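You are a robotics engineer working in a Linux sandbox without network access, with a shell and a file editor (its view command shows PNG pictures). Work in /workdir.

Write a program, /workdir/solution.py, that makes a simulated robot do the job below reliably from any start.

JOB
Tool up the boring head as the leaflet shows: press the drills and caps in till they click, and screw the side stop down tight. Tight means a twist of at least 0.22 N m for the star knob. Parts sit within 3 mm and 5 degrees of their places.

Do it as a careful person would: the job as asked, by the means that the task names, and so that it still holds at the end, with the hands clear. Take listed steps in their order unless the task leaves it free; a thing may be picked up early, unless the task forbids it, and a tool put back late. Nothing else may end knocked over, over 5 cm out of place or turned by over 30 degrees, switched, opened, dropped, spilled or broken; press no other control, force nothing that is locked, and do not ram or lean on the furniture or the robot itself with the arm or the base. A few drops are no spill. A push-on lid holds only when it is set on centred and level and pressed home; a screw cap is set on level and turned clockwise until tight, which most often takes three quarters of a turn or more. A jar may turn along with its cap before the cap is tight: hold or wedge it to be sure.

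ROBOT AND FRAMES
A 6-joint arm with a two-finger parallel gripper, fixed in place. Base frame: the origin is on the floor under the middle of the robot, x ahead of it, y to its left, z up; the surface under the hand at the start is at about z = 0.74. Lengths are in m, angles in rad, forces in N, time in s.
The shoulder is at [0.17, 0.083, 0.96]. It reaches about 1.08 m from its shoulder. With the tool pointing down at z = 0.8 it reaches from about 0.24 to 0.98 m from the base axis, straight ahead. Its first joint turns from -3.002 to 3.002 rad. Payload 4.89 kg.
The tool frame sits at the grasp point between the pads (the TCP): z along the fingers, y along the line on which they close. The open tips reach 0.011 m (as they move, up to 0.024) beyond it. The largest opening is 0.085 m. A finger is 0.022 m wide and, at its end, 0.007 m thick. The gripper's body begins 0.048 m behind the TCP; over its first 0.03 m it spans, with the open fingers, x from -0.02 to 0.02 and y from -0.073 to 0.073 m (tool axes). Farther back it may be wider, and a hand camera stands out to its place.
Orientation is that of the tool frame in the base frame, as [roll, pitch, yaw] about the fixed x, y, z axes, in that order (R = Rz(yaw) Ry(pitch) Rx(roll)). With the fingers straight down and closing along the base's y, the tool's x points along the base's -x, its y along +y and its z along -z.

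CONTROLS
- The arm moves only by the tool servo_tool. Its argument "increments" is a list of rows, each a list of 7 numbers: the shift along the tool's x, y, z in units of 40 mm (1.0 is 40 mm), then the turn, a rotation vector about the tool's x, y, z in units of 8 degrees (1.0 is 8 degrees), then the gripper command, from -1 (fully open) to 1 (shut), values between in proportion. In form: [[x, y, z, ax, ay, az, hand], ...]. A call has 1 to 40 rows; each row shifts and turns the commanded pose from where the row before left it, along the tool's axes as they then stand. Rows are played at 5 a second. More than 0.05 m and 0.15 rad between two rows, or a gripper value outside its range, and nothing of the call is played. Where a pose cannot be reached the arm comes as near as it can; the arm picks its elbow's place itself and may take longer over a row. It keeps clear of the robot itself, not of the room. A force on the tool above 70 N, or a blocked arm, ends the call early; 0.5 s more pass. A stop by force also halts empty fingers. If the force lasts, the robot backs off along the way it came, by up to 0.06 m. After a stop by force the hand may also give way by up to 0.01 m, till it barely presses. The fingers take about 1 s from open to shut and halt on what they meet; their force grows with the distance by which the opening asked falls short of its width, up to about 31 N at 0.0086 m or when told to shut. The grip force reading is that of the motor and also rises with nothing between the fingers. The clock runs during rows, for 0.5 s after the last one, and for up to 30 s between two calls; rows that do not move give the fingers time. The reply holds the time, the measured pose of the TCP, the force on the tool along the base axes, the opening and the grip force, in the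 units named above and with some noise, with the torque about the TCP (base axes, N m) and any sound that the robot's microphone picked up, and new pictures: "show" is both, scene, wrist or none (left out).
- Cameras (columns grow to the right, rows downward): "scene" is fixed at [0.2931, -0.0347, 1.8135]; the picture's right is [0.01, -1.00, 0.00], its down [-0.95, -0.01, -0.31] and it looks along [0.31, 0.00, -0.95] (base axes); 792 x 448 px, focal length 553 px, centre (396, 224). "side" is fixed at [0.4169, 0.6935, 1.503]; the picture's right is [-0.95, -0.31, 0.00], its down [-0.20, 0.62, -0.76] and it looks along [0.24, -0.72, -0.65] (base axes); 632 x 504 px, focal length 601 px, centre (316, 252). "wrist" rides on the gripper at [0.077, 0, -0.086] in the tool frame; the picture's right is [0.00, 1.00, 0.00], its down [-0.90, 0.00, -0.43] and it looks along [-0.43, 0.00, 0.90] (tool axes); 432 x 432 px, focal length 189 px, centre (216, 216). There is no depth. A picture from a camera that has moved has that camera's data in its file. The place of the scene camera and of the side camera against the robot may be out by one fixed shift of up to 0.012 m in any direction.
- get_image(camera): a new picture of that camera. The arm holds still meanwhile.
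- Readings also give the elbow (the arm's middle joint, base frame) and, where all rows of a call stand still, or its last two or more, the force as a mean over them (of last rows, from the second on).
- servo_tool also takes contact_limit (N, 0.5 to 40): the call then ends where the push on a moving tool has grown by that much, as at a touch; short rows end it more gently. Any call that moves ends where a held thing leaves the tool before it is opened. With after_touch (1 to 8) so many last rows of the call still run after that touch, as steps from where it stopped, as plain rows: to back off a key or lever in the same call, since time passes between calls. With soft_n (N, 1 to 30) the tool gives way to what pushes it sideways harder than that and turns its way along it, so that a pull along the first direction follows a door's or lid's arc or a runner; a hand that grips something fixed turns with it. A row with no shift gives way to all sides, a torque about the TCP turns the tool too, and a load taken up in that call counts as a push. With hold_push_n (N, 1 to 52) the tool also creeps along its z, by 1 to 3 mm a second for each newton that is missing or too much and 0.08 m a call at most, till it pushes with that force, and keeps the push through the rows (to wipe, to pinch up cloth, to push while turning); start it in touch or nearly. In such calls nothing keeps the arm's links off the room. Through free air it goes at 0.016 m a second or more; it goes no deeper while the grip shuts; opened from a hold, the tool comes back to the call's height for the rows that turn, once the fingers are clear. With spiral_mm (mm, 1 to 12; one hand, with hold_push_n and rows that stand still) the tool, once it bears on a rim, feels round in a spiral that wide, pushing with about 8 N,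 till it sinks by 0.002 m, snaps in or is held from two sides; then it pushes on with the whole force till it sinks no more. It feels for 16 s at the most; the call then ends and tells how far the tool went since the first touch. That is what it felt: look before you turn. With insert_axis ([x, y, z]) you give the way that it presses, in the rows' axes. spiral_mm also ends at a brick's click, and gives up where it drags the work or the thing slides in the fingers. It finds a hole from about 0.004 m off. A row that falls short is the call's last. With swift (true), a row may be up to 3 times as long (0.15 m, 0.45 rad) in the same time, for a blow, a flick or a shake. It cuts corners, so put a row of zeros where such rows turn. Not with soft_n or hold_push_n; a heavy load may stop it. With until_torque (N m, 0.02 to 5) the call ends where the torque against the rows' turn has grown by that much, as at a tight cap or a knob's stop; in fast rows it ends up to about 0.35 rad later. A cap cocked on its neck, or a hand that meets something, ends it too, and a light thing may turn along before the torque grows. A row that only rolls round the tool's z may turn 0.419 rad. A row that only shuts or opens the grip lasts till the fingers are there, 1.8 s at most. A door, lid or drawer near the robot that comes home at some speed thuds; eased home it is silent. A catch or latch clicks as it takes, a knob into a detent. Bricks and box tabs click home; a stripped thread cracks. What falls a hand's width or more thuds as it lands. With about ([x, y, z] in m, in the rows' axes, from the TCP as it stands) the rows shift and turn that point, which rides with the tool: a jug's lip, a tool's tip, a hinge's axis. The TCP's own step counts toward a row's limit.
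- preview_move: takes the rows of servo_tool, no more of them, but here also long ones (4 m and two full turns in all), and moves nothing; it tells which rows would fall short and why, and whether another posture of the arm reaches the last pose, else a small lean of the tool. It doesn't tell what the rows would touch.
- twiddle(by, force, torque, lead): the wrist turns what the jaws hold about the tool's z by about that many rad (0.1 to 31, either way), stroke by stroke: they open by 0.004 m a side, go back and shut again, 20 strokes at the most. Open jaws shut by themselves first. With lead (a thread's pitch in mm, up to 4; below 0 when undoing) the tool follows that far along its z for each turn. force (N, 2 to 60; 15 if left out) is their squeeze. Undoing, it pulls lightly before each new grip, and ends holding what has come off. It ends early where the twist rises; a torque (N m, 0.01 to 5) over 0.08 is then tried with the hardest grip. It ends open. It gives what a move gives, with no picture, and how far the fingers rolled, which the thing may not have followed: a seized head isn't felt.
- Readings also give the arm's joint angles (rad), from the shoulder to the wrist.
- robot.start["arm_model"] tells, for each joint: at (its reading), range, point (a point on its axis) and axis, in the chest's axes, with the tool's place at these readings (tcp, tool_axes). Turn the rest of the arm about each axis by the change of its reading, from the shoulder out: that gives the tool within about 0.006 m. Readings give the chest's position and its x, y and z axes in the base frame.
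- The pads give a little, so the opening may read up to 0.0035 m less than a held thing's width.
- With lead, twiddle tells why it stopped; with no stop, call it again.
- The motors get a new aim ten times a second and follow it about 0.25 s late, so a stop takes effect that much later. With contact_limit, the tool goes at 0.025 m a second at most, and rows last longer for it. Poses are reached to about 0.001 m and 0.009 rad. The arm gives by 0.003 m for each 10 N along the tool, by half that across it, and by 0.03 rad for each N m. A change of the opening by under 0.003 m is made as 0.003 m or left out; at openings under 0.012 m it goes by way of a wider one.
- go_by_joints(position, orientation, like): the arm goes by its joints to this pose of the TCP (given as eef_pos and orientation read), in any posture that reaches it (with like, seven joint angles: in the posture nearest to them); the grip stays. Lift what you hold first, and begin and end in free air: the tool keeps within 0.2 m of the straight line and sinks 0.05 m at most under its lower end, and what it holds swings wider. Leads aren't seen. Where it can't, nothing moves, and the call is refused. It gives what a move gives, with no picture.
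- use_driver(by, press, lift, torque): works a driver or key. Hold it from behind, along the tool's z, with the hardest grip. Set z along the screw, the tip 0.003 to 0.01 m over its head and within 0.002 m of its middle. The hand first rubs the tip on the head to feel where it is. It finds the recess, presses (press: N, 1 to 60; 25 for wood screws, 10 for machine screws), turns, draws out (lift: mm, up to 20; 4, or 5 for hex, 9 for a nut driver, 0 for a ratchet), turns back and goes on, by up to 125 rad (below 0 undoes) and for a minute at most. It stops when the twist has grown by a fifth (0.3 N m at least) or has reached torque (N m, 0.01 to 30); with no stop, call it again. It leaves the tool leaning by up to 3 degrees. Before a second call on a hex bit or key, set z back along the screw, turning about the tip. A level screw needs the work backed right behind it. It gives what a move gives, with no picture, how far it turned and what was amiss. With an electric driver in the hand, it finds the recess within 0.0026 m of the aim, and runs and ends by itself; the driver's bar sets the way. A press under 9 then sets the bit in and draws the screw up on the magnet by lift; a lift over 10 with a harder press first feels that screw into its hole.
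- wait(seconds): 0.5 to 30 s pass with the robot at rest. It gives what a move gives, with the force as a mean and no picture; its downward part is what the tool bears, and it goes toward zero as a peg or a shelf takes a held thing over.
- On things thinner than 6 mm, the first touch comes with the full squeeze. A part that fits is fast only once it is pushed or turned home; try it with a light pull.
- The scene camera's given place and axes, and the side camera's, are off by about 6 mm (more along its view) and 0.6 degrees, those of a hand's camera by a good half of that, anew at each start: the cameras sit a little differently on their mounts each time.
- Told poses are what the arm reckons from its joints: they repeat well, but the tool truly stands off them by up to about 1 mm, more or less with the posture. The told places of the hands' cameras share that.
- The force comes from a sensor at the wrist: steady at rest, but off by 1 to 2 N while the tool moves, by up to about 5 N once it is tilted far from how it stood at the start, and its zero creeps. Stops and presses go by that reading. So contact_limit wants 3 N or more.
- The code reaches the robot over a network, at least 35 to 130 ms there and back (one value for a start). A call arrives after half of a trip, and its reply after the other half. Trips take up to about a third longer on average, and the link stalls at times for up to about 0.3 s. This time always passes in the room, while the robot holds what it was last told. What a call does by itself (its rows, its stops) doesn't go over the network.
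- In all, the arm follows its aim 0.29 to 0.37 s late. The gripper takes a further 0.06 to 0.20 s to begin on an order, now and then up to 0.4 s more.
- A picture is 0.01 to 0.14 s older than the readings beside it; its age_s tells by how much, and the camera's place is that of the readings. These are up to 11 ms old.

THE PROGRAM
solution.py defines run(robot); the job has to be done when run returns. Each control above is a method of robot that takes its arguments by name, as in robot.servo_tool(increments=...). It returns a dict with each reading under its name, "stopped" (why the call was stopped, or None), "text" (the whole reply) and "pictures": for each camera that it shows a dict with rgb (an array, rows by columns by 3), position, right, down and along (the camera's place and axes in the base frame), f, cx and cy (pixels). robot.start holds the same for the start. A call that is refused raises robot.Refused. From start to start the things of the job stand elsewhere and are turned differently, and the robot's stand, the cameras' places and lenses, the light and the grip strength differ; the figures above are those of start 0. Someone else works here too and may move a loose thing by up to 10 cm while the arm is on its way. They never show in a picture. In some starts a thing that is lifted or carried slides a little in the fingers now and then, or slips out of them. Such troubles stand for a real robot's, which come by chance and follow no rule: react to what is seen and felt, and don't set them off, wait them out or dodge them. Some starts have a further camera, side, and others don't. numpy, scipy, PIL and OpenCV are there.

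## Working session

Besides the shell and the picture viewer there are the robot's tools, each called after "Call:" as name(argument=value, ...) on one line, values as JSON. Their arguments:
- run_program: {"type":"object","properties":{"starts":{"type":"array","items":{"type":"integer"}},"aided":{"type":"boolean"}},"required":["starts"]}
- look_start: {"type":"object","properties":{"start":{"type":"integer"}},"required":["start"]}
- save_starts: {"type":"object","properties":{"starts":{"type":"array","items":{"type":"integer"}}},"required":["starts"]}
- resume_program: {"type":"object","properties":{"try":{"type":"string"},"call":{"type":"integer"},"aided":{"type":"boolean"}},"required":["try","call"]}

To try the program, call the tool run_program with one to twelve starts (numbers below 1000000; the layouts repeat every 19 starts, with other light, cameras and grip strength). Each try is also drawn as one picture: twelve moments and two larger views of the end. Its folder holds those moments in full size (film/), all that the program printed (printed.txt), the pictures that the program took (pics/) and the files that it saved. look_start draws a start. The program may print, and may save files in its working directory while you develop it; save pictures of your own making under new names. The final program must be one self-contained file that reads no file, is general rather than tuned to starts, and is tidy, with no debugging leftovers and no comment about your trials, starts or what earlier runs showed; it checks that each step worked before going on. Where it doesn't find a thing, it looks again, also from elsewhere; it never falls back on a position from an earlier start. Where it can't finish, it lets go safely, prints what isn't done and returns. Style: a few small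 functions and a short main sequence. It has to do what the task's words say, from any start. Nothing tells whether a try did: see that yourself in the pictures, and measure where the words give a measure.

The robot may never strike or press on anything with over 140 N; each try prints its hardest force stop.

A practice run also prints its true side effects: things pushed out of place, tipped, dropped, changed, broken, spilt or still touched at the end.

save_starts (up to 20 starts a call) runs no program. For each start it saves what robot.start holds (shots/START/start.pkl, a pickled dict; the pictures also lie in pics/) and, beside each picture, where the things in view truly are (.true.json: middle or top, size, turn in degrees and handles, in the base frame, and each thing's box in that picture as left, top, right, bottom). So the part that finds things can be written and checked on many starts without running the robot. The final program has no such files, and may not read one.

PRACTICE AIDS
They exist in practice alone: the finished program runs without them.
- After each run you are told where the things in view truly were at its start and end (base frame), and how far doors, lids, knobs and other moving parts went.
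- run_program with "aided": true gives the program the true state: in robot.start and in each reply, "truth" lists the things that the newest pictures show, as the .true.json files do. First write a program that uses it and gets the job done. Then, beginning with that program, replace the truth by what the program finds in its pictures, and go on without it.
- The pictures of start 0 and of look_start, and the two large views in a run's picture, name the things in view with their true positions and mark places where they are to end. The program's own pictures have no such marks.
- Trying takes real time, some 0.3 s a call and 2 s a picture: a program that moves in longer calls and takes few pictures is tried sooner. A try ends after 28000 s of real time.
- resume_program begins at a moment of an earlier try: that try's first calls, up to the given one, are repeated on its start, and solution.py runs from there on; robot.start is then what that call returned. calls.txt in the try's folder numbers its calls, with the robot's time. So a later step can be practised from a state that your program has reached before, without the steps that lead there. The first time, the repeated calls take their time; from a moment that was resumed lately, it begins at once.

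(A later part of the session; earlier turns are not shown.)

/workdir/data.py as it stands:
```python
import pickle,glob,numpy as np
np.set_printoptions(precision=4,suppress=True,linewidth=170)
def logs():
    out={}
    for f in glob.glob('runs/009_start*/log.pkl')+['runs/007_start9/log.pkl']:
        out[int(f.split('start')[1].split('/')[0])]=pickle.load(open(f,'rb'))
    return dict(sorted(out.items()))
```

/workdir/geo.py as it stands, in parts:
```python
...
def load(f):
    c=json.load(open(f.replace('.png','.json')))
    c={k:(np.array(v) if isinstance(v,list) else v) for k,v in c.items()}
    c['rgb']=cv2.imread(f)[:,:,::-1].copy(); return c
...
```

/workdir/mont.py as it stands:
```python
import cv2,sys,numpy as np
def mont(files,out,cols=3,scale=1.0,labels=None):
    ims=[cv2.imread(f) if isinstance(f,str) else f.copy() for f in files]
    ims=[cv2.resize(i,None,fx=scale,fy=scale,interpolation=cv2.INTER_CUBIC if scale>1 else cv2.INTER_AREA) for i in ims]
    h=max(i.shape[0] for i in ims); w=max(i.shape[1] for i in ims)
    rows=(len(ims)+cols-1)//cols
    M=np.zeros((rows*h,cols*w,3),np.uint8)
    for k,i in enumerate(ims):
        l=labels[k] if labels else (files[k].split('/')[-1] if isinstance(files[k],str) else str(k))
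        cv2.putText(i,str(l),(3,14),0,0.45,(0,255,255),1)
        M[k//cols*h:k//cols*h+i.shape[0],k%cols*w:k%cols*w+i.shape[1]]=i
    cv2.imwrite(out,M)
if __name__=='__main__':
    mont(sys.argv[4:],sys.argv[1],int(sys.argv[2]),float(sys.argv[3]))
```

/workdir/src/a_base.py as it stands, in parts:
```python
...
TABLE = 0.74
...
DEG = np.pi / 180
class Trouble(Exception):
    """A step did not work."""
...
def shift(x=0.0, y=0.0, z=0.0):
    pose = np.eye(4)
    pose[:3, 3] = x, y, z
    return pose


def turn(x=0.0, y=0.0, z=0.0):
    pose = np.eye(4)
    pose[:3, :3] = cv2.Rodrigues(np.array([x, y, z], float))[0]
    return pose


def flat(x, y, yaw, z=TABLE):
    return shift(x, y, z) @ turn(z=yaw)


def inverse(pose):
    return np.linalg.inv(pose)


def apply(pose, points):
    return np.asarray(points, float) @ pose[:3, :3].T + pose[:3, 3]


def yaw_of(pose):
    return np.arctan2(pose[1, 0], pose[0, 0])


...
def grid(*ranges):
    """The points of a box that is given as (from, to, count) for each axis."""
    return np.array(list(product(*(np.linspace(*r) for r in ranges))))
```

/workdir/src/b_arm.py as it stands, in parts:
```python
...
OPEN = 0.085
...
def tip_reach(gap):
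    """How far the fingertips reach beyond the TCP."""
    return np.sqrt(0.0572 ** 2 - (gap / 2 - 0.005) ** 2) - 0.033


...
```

View /workdir/v/a.png

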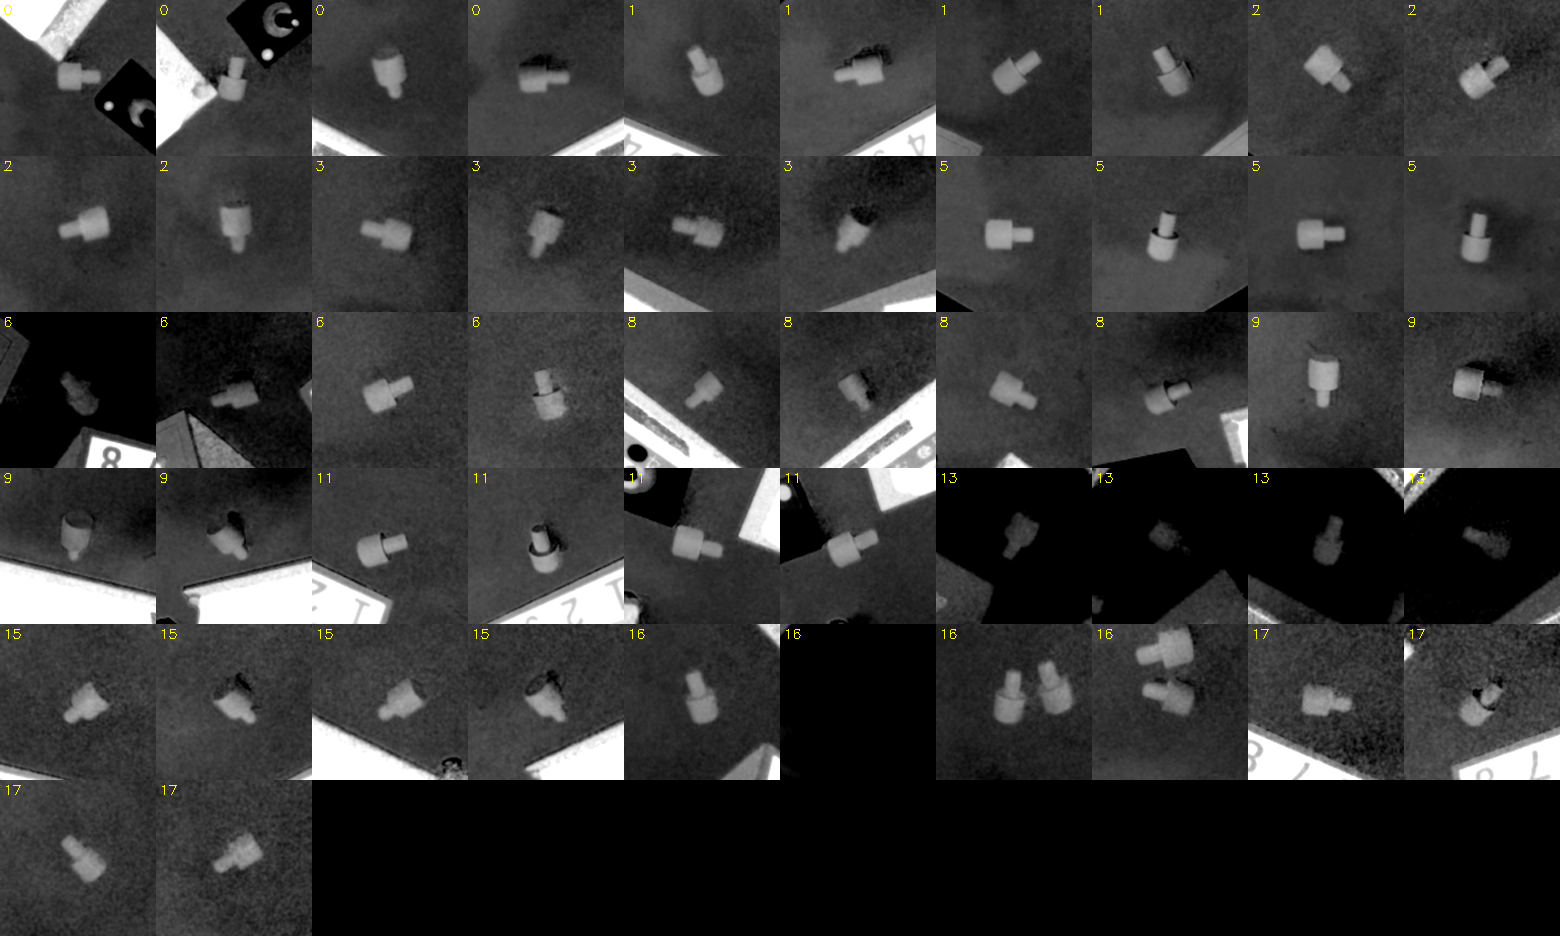

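View /workdir/v/b.png

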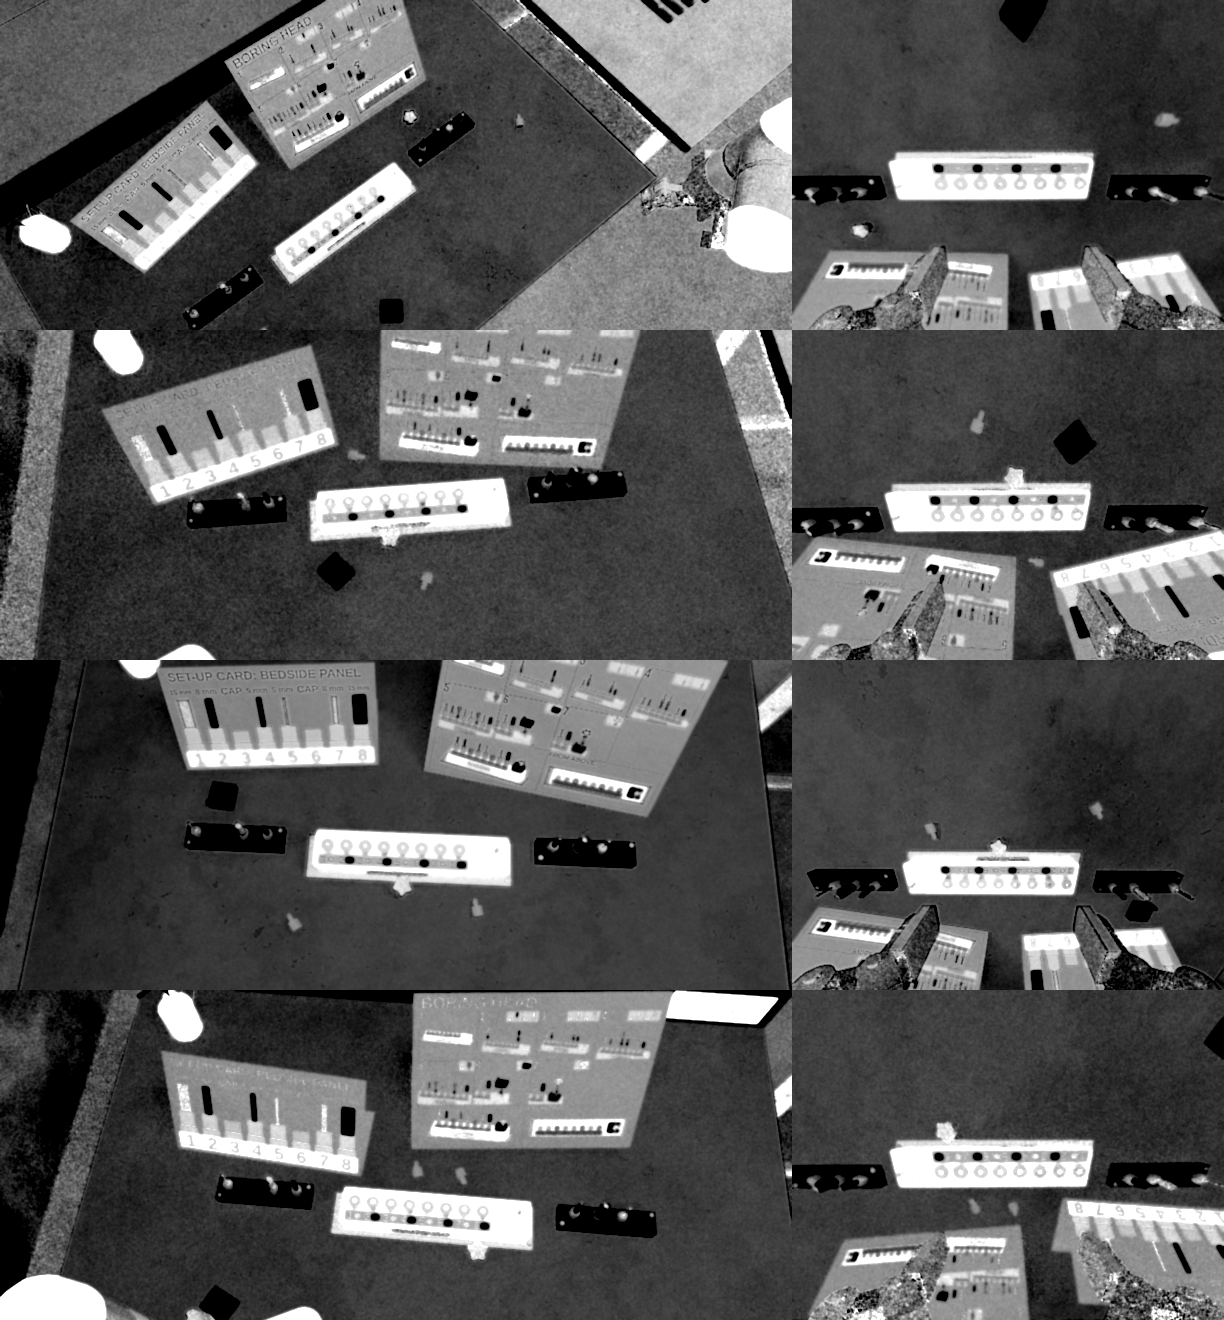

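```bash
cd /workdir && cat > src/c_pic.py <<'EOF'

# ---------------------------------------------------------------- pictures

class Picture:
    """A picture with its camera. Its channels blue, red and light are logs relative to the bench top."""

    def __init__(self, shot, fix=np.eye(4), tool=None, gap=OPEN):
        self.told = shift(*shot["position"])
        self.told[:3, :3] = Rotation.from_matrix(np.array([shot["right"], shot["down"], shot["along"]]).T).as_matrix()
        self.camera, self.tool, self.gap = self.told @ fix, tool, gap
        self.f, self.centre = shot["f"], np.array([shot["cx"], shot["cy"]]) - 0.5
        rgb = cv2.GaussianBlur(np.asarray(shot["rgb"], np.float32), (0, 0), 0.7)
        r, g, b = np.moveaxis(np.log(rgb + 6), -1, 0)
        blue, red, light = b - (r + g) / 2, r - g, (r + g + b) / 3
        lit = light > np.percentile(light, 85) - 0.6
        counts, edges = np.histogram(blue[lit], 200, (-0.7, 0.3))
        counts = ndimage.gaussian_filter1d(counts.astype(float), 3)
        peaks = (counts >= ndimage.maximum_filter1d(counts, 7)) & (counts > 0.3 * counts.max())
        bench = lit & (np.abs(blue - edges[np.argmax(peaks)]) < 0.03)
        self.blue, self.red, self.light = (c - np.median(c[bench]) for c in (blue, red, light))
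        for _ in range(2):
            bench = ((np.abs(self.blue) < 0.035) & (np.abs(self.red) < 0.05) & (self.light > -1.0)).astype(np.float32)
            self.blue -= cv2.GaussianBlur(self.blue * bench, (0, 0), 14) / (cv2.GaussianBlur(bench, (0, 0), 14) + 0.02)
        self.shape = self.blue.shape

    def project(self, points):
        seen = apply(inverse(self.camera), points)
        return self.centre + self.f * seen[..., :2] / np.maximum(seen[..., 2:], 0.01)

    def ground(self, pixels, height):
        """Where the rays through these pixels meet a level plane."""
        pixels = (np.asarray(pixels, float) - self.centre) / self.f
        rays = np.concatenate([pixels, np.ones_like(pixels[..., :1])], -1) @ self.camera[:3, :3].T
        return self.camera[:3, 3] + rays * (height - self.camera[2, 3]) / np.minimum(rays[..., 2:], -0.01)

    def sample(self, channel, points, outside=0.0):
        pixels = np.moveaxis(self.project(points)[..., ::-1], -1, 0)
        return ndimage.map_coordinates(channel.astype(np.float32), pixels, order=1, cval=outside)

    def blobs(self, mask, height, least, most):
        """The places, at that height, of the patches of a mask whose area in square mm lies between two bounds."""
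        _, _, stats, centres = cv2.connectedComponentsWithStats(mask.astype(np.uint8))
        places = self.ground(centres[1:], height)
        areas = stats[1:, 4] * (1000 * apply(inverse(self.camera), places)[:, 2] / self.f) ** 2
        return places[(areas > least) & (areas < most)]

    def cover(self, pieces):
        """The mask of convex pieces, each given by its corner points."""
        mask = np.zeros(self.shape, np.uint8)
        for points in pieces:
            pixels = np.clip(self.project(points), -3000, 3000)
            cv2.fillConvexPoly(mask, cv2.convexHull(np.round(pixels * 16).astype(np.int32)), 1, shift=4)
        return mask > 0

    def fingers(self):
        """The mask of the hand in its own camera's picture."""
        if self.tool is None:
            return np.zeros(self.shape, bool)
        tip, inner = tip_reach(self.gap), self.gap / 2
        pad = grid((-0.012, 0.012, 2), (inner - 0.001, inner + 0.015, 2), (tip - 0.045, tip + 0.002, 2))
        links = np.vstack([grid((-0.02, 0.02, 2), (inner - 0.001, inner + 0.036, 2), (tip - 0.05, tip - 0.05, 1)),
                           grid((-0.014, 0.014, 2), (inner - 0.001, inner + 0.03, 2), (tip - 0.04, tip - 0.04, 1)),
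                           grid((-0.022, 0.022, 2), (0, 0.08, 2), (-0.085, -0.085, 1))])
        palm = grid((-0.022, 0.022, 2), (-0.045, 0.045, 2), (-0.085, -0.046, 2))
        pieces = [pad, links, pad * [1, -1, 1], links * [1, -1, 1], palm]
        return self.cover([apply(self.tool, points) for points in pieces])

EOF
cat > src/d_head.py <<'EOF'

# ---------------------------------------------------------------- the head
# Its frame lies on the bench under the middle of the row of chucks: x to the back, y towards chuck 1.

DECK, CHUCK_TOP = 0.058, 0.076
BORES = np.array([[0, 0.112 - 0.032 * i, CHUCK_TOP] for i in range(8)])
DOTS = BORES + [-0.0215, -0.0058, DECK - CHUCK_TOP]
STUD = np.array([0, -0.174, DECK])


def orange(picture):
    return (picture.red > 0.25) & (picture.blue < -0.25) & (picture.light > -0.9)


def spot_head(picture):
    """The head's rough pose from the four orange dots on its label, or None."""
    dots = picture.blobs(orange(picture), TABLE + DECK, 25, 300)
    paint = grid((0.022, 0.022, 1), (-0.19, 0.11, 12), (DECK, DECK, 1))
    best, best_score = None, 2.2
    for a, b in product(dots, dots):
        if abs(np.linalg.norm(a - b) - 0.192) < 0.014:
            pose = flat(*(a + b)[:2] / 2, np.arctan2(*(a - b)[1::-1]) - np.pi / 2)
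            pose = pose @ shift(*-DOTS[1::2, :2].mean(0))
            score = (picture.sample(orange(picture), apply(pose, DOTS[1::2])).mean()
                     + picture.sample(picture.light < -0.6, apply(pose, DOTS[::2])).mean()
                     + picture.sample(picture.blue > 0.25, apply(pose, paint)).mean())
            if score > best_score:
                best, best_score = pose, score
    return best


def centre_of_disc(picture, channel, point, radius, reach):
    """The pixel in the middle of a level disc near a point that is darker in the channel than its rim, or None."""
    half = round((radius + reach + 0.002) / 0.0002)
    offsets = grid((-half, half, 2 * half + 1), (-half, half, 2 * half + 1), (0, 0, 1)) * 0.0002
    if picture.sample(picture.fingers(), point + offsets[::37], outside=1).any():
        return None
    patch = picture.sample(channel, point + offsets).reshape(2 * half + 1, -1)
    edge = round((radius + 0.002) / 0.0002)
    beyond = (np.hypot(*np.mgrid[-edge:edge + 1, -edge:edge + 1]) * 0.0002 - radius) / 0.0007
    kernel = beyond * np.exp(-beyond ** 2 / 2)
    match = cv2.matchTemplate(patch, kernel.astype(np.float32), cv2.TM_CCOEFF_NORMED)
    found = np.array(np.unravel_index(np.argmax(match), match.shape))
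    if match.max() < 0.15 or found.min() == 0 or found.max() == len(match) - 1:
        return None
    return picture.project(point + np.r_[(found - len(match) // 2) * 0.0002, 0])


def calibrate(pictures, head):
    """Fits the head's pose and the hand camera's true seat to the dots and bores in several pictures."""
    def unpack(values):
        fix = shift(*values[4:7]) @ turn(*values[7:])
        for picture in pictures:
            picture.camera = picture.told @ fix
        return head @ flat(*values[:3], z=values[3]), fix

    def misfit(values):
        pose = unpack(values)[0]
        errors = [picture.project(apply(pose, point)) - pixel for picture, point, pixel in marks]
        return np.r_[np.ravel(errors) / 0.3, values[3] / 0.001, values[4:7] / 0.004, values[7:] / 0.007]

    discs = ([(point, 0.0062, "blue") for point in DOTS[1::2]] + [(point, 0.0062, "light") for point in DOTS[::2]]
             + [(point, 0.0053, "light") for point in BORES])
    values = np.zeros(10)
    for chosen, reach in ((discs[:4], 0.014), (discs, 0.003), (discs, 0.002)):
        pose = unpack(values)[0]
        marks = [(picture, point, centre_of_disc(picture, getattr(picture, channel), apply(pose, point), radius, reach))
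                 for picture in pictures for point, radius, channel in chosen]
        marks = [mark for mark in marks if mark[2] is not None]
        if len(marks) < 0.4 * len(chosen) * len(pictures):
            raise Trouble("the head's marks are not to be seen")
        fit = least_squares(misfit, values, loss="soft_l1", x_scale=0.001)
        values = fit.x
    if np.median(np.abs(fit.fun)) > 3:
        raise Trouble("the pictures of the head do not agree")
    global DBG; DBG = marks, fit
    return unpack(values)

EOF
cat src/a_base.py src/b_arm.py src/c_pic.py src/d_head.py > vis.py; python3 - <<'EOF'
from data import *
import vis,time
from vis import *
D=logs()
res={}
for s,L in D.items():
    H=[l for l in L if l[0]=='H'][0][1]
    st=pickle.load(open(f'shots/{s}/start.pkl','rb'))
    e=lambda h: None if h is None else np.r_[(inverse(H)@h)[:3,3]*1e3,yaw_of(inverse(H)@h)/DEG].round(1)
    t=time.time()
    h0=spot_head(Picture(L[0][1]))
    pics=[Picture(p,tool=P) for t_,p,P,T in L if t_=='head']
    h1=spot_head(pics[0])
    h,fix=calibrate(pics,h1)
    marks,fit=vis.DBG
    print(s,e(h0),e(h1),e(h),(fix[:3,3]*1e3).round(1),len(marks),np.median(np.abs(fit.fun)).round(2),round(time.time()-t,1))
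    for p,pt,px in marks:
        g=apply(inverse(h),p.ground(px,apply(h,pt)[2]))-pt
        res.setdefault(tuple(pt.round(4)),[]).append(g[:2]*1e3)
for k in res: print(k,len(res[k]),np.median(res[k],0).round(2),np.std(res[k],0).round(2))
EOF
```

```text
0 [-4.5  9.7  0.  -0.3] [ 0.1 -0.1  0.   0.3] [-0.6 -0.7  0.2 -0.1] [-0.2 -0.6  1. ] 64 0.22 1.4
1 [ -1.6 -10.6   0.   -0.3] [-3.2  0.8  0.   0.3] [ 0.1  0.   0.7 -0.2] [-2.1  2.9  2.6] 64 0.27 1.3
2 [20.2  4.2  0.   0.2] [-2.9  3.1  0.   0.1] [-0.7 -0.9  0.7 -0.1] [-4.4  1.7  0.1] 64 0.69 1.3
3 [-18.5 -11.    0.    0.1] [ 1.7 -4.7  0.   0.3] [ 0.9 -2.5  0.4 -0.1] [ 1.9 -1.1 -1.3] 65 0.72 1.3
5 [ -5.5 -10.2   0.   -0.1] [ 3.1 -2.8  0.   0.2] [ 0.1 -0.7  0.5 -0.2] [ 3.1 -0.2 -7.7] 67 0.3 1.3Traceback (most recent call last):
  File "<stdin>", line 14, in <module>
  File "/workdir/vis.py", line 351, in calibrate
    pose = unpack(values)[0]
           ~~~~~~^^^^^^^^
  File "/workdir/vis.py", line 340, in unpack
    return head @ flat(*values[:3], z=values[3]), fix
           ~~~~~^~~~~~~~~~~~~~~~~~~~~~~~~~~~~~~~
ValueError: matmul: Input operand 0 does not have enough dimensions (has 0, gufunc core with signature (n?,k),(k,m?)->(n?,m?) requires 1)
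```

```bash
cd /workdir && python3 - <<'EOF'
from data import *
import vis,time
from vis import *
from mont import mont
D=logs()
for s,L in D.items():
    out=[]
    for t_,p,P,T in L:
        if t_ in('head','park','rack'):
            pic=Picture(p,tool=P); out.append(round(float((np.abs(pic.blue)<0.02).mean()),2))
    print(s,out)
ims=[]
for s in (6,3):
  for t_,p,P,T in [l for l in D[s] if l[0]=='head'][:3]:
    pic=Picture(p,tool=P); im=p['rgb'][:,:,::-1].copy()
    c,_=cv2.findContours(pic.fingers().astype(np.uint8),cv2.RETR_LIST,cv2.CHAIN_APPROX_NONE); cv2.drawContours(im,c,-1,(0,255,0),1)
    im[orange(pic)]=(255,0,255); ims.append(im)
mont(ims,'v/a.png',3)
EOF
```

```text
0 [0.57, 0.55, 0.56, 0.37, 0.61, 0.52, 0.54, 0.5, 0.6, 0.53]
1 [0.69, 0.55, 0.56, 0.36, 0.63, 0.54, 0.55, 0.53, 0.62, 0.55]
2 [0.48, 0.53, 0.55, 0.37, 0.6, 0.52, 0.55, 0.56, 0.64, 0.55]
3 [0.69, 0.56, 0.62, 0.38, 0.63, 0.51, 0.61, 0.53, 0.62, 0.57]
5 [0.6, 0.53, 0.52, 0.38, 0.59, 0.51, 0.52, 0.51, 0.61, 0.53]
6 [0.55, 0.43, 0.46, 0.29, 0.48, 0.4, 0.47, 0.43, 0.58, 0.48]
8 [0.6, 0.51, 0.53, 0.4, 0.56, 0.49, 0.62, 0.51, 0.67, 0.57]
9 [0.7, 0.45, 0.59, 0.31, 0.56, 0.45, 0.56, 0.47, 0.5, 0.48]
11 [0.47, 0.54, 0.56, 0.34, 0.61, 0.5, 0.54, 0.51, 0.61, 0.54]
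13 [0.58, 0.47, 0.52, 0.34, 0.55, 0.45, 0.45, 0.46, 0.64, 0.59]
15 [0.63, 0.46, 0.53, 0.28, 0.52, 0.39, 0.55, 0.53, 0.54, 0.46]
16 [0.52, 0.53, 0.54, 0.32, 0.61, 0.48, 0.45, 0.41, 0.59, 0.54]
17 [0.56, 0.54, 0.59, 0.36, 0.61, 0.49, 0.51, 0.51, 0.61, 0.56]
```

View /workdir/v/a.png

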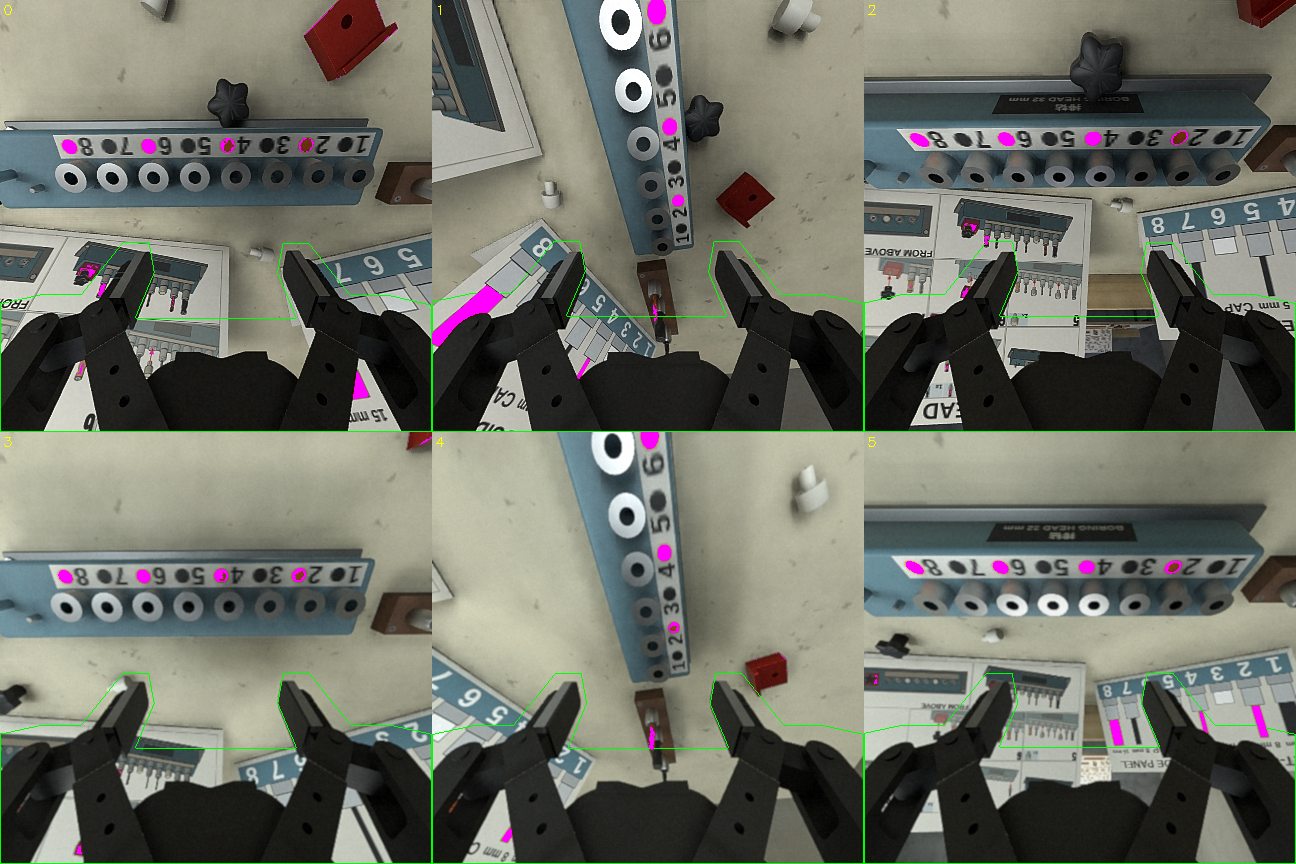

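```bash
cd /workdir && ls && cat src/a_base.py src/b_arm.py
```

```text
data.py
geo.py
lib0.py
mont.py
pics
runs
shots
solution.py
src
start0
t_collect.py
v
vis.py
"""Tools up the boring head as its leaflet shows: six drills, two caps, the side stop and its knob.

Poses are 4 x 4 matrices in the base frame. Lengths are in m, angles in rad, forces in N.
"""
from functools import cache
from itertools import product

import cv2
import numpy as np
from scipy import ndimage
from scipy.optimize import least_squares, linear_sum_assignment, minimize
from scipy.spatial.transform import Rotation

TABLE = 0.74
UP = np.array([0.0, 0.0, 1.0])
DEG = np.pi / 180


class Trouble(Exception):
    """A step did not work."""


# ---------------------------------------------------------------- poses

def shift(x=0.0, y=0.0, z=0.0):
    pose = np.eye(4)
    pose[:3, 3] = x, y, z
    return pose


def turn(x=0.0, y=0.0, z=0.0):
    pose = np.eye(4)
    pose[:3, :3] = cv2.Rodrigues(np.array([x, y, z], float))[0]
    return pose


def flat(x, y, yaw, z=TABLE):
    return shift(x, y, z) @ turn(z=yaw)


def inverse(pose):
    return np.linalg.inv(pose)


def apply(pose, points):
    return np.asarray(points, float) @ pose[:3, :3].T + pose[:3, 3]


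def yaw_of(pose):
    return np.arctan2(pose[1, 0], pose[0, 0])


def wrap(angle):
    return (angle + np.pi) % (2 * np.pi) - np.pi


def apart(a, b):
    """The distance and the angle between two poses."""
    cosine = (np.trace(a[:3, :3].T @ b[:3, :3]) - 1) / 2
    return np.linalg.norm(a[:3, 3] - b[:3, 3]), np.arccos(np.clip(cosine, -1, 1))


def hand(heading, lean=0.0):
    """The tool pointing down with its camera looking along heading; lean swings the fingers that way."""
    return turn(z=heading) @ turn(y=np.pi - lean)


def grid(*ranges):
    """The points of a box that is given as (from, to, count) for each axis."""
    return np.array(list(product(*(np.linspace(*r) for r in ranges))))


# ---------------------------------------------------------------- the arm and the room it needs

OPEN = 0.085
CAMERA = shift(0.077, 0, -0.086) @ turn(y=-25.4 * DEG) @ turn(z=np.pi / 2)


def tip_reach(gap):
    """How far the fingertips reach beyond the TCP."""
    return np.sqrt(0.0572 ** 2 - (gap / 2 - 0.005) ** 2) - 0.033


@cache
def hand_spheres(gap):
    """Spheres (x, y, z, radius) in the tool frame that fill the hand."""
    tip, inner = tip_reach(gap), gap / 2
    knuckle = np.array([0, inner + 0.025, tip - 0.052])
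    heel = np.array([0, 0.056 + gap * 0.13, -0.066 - gap * 0.27])
    finger = [(grid((-0.011, 0.011, 5), (inner, inner + 0.007, 2), (tip - 0.038, tip, 8)), 0.0),
              (grid((-0.007, 0.007, 4), (inner + 0.013, inner + 0.013, 1), (tip - 0.04, tip - 0.006, 8)), 0.0),
              (grid((-0.007, 0.007, 3), (inner + 0.009, inner + 0.009, 1), (tip - 0.055, tip - 0.045, 2)), 0.007),
              (np.linspace(knuckle, heel, 6) + [0.007, 0, 0], 0.0075),
              (np.linspace(knuckle, heel, 6) - [0.007, 0, 0], 0.0075),
              (grid((-0.012, 0.012, 3), (inner * 0.7 + 0.012, inner * 0.7 + 0.012, 1), (-0.06, -0.045, 2)), 0.008)]
    body = [(grid((-0.009, 0.009, 2), (-0.03, 0.03, 5), (-0.1, -0.064, 3)), 0.014),
            (grid((0, 0, 1), (0, 0, 1), (-0.26, -0.125, 6)), 0.043),
            (grid((-0.04, -0.04, 1), (-0.007, 0.007, 2), (-0.112, -0.096, 2)), 0.018),
            (np.linspace([0.045, 0, -0.118], [0.082, 0, -0.1], 3), 0.02)]
    pieces = finger + [(points * [1, -1, 1], radius) for points, radius in finger] + body
    return np.vstack([np.column_stack([points, np.full(len(points), radius)]) for points, radius in pieces])


def clearance(spheres, blocks):
    """The least distance from spheres to upright blocks: rows of x, y, yaw, half sizes, rounding, top."""
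    x, y, yaw, half_x, half_y, rounding, top = np.asarray(blocks, float).T[:, :, None]
    dx, dy = spheres[:, 0] - x, spheres[:, 1] - y
    u = np.abs(dx * np.cos(yaw) + dy * np.sin(yaw)) - half_x
    v = np.abs(dy * np.cos(yaw) - dx * np.sin(yaw)) - half_y
    side = np.hypot(np.maximum(u, 0), np.maximum(v, 0)) + np.minimum(np.maximum(u, v), 0) - rounding
    over = spheres[:, 2] - top
    distance = np.hypot(np.maximum(side, 0), np.maximum(over, 0)) + np.minimum(np.maximum(side, over), 0)
    return (distance - spheres[:, 3]).min()


def measured(reply):
    pose = shift(*reply["eef_pos"])
    pose[:3, :3] = Rotation.from_euler("xyz", reply["orientation"]).as_matrix()
    return pose


class Arm:
    """Plays poses as rows, and knows which poses can be reached."""

    def __init__(self, robot):
        self.robot, self.reply = robot, robot.start
        self.aim, self.gap, self.sounds = measured(robot.start), OPEN, []
        model = robot.start["arm_model"]
        points, axis = np.array(model["point"]), np.array(model["axis"][1])
        spans = [b - a - (b - a) @ axis * axis for a, b in zip(points[2:4], points[3:5])]
        self.upper, self.fore = np.linalg.norm(spans, axis=1)
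        self.offset = (points[5] - points[0]) @ axis
        self.shoulder = points[0] + robot.start["chest position"]
        self.wrist, self.length = 0.1, 0.242

    @property
    def pose(self):
        return measured(self.reply)

    def bearing(self, point):
        return np.arctan2(point[1] - self.shoulder[1], point[0] - self.shoulder[0])

    def links(self, pose):
        """Spheres that fill the wrist and forearm at this pose; None if it is out of reach."""
        centre = pose[:3, 3] - self.length * pose[:3, 2]
        radius = np.linalg.norm((centre - self.shoulder)[:2])
        if radius < 0.28:
            return None
        pan = self.bearing(centre) - np.arcsin(self.offset / radius)
        normal = np.array([-np.sin(pan), np.cos(pan), 0])
        back = np.cross(normal, pose[:3, 2])
        if np.linalg.norm(back) < 0.5:
            return None
        back /= np.linalg.norm(back)
        joint = centre + self.wrist * back
        span = joint - self.offset * normal - self.shoulder
        far = np.linalg.norm(span)
        roll = np.arctan2(back @ pose[:3, 1], back @ pose[:3, 0])
        if not 0.26 < far < self.upper + self.fore - 0.008 or abs(roll) > 2.95:
            return None
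        along = (self.upper ** 2 - self.fore ** 2 + far ** 2) / (2 * far)
        elbow = self.shoulder + (along * span + np.sqrt(self.upper ** 2 - along ** 2) * np.cross(span, normal)) / far
        spine = np.vstack([centre - 0.02 * pose[:3, 2], np.linspace(joint, joint - 0.14 * normal, 4),
                           centre + 0.05 * back, np.linspace(self.shoulder + span, elbow, 6)])
        return np.column_stack([spine, np.full(len(spine), 0.065)])

    def room(self, pose, gap, blocks, load=()):
        """The clearance of hand, load and arm at this pose; negative if it can't be taken."""
        links = self.links(pose)
        if links is None:
            return -1.0
        spheres = np.vstack([hand_spheres(round(gap, 3)), np.reshape(load, (-1, 4))])
        spheres[:, :3] = apply(pose, spheres[:, :3])
        return clearance(np.vstack([spheres, links]), blocks)

    def between(self, start, end, step=0.04):
        """Poses on a straight line; the hand spins the way that its last joint allows."""
        def split(pose):
            axis = np.cross(-UP, pose[:3, 2])
            tilt = axis * np.arccos(np.clip(-pose[2, 2], -1, 1)) / max(np.linalg.norm(axis), 1e-9)
            centre = pose[:3, 3] - self.length * pose[:3, 2]
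            pan = self.bearing(centre) - np.arcsin(min(1, self.offset / np.linalg.norm((centre - self.shoulder)[:2])))
            return np.r_[pose[:3, 3], tilt, pan + wrap(yaw_of(turn(*-tilt) @ pose @ inverse(hand(0))) - pan)]
        a, b = split(start), split(end)
        if apart(start, end)[1] < 0.3:
            b[6] = a[6] + wrap(b[6] - a[6])
        count = int(np.ceil(max(np.linalg.norm(b[:3] - a[:3]) / step, np.linalg.norm(b[3:] - a[3:]) / 0.11, 1)))
        return [shift(*v[:3]) @ turn(*v[3:6]) @ hand(v[6]) for v in np.linspace(a, b, count + 1)[1:]]

    def note(self, reply):
        self.reply = reply
        if reply.get("heard"):
            self.sounds.append(reply["heard"])
        return reply["stopped"] or ("out of reach" if "out of reach" in reply["text"] else None)

    def play(self, poses, **options):
        """Runs through the poses. Returns why it was stopped, or None."""
        for first in range(0, len(poses), 40):
            rows = []
            for pose in poses[first:first + 40]:
                step, self.aim = inverse(self.aim) @ pose, pose
                spin = Rotation.from_matrix(step[:3, :3]).as_rotvec()
                rows.append(np.r_[step[:3, 3] / 0.04, spin / (8 * DEG), 1 - 2 * self.gap / OPEN].tolist())
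            stopped = self.note(self.robot.servo_tool(increments=rows, **options))
            if stopped:
                self.aim = self.pose
                return stopped
        return None

    def line(self, end, step=0.04, **options):
        return self.play(self.between(self.aim, end, step), **options)

    def grip(self, gap):
        """Sets the opening and returns what it reads."""
        self.gap = min(gap, OPEN)
        self.play([self.aim])
        return self.reply["finger_gap"]
```

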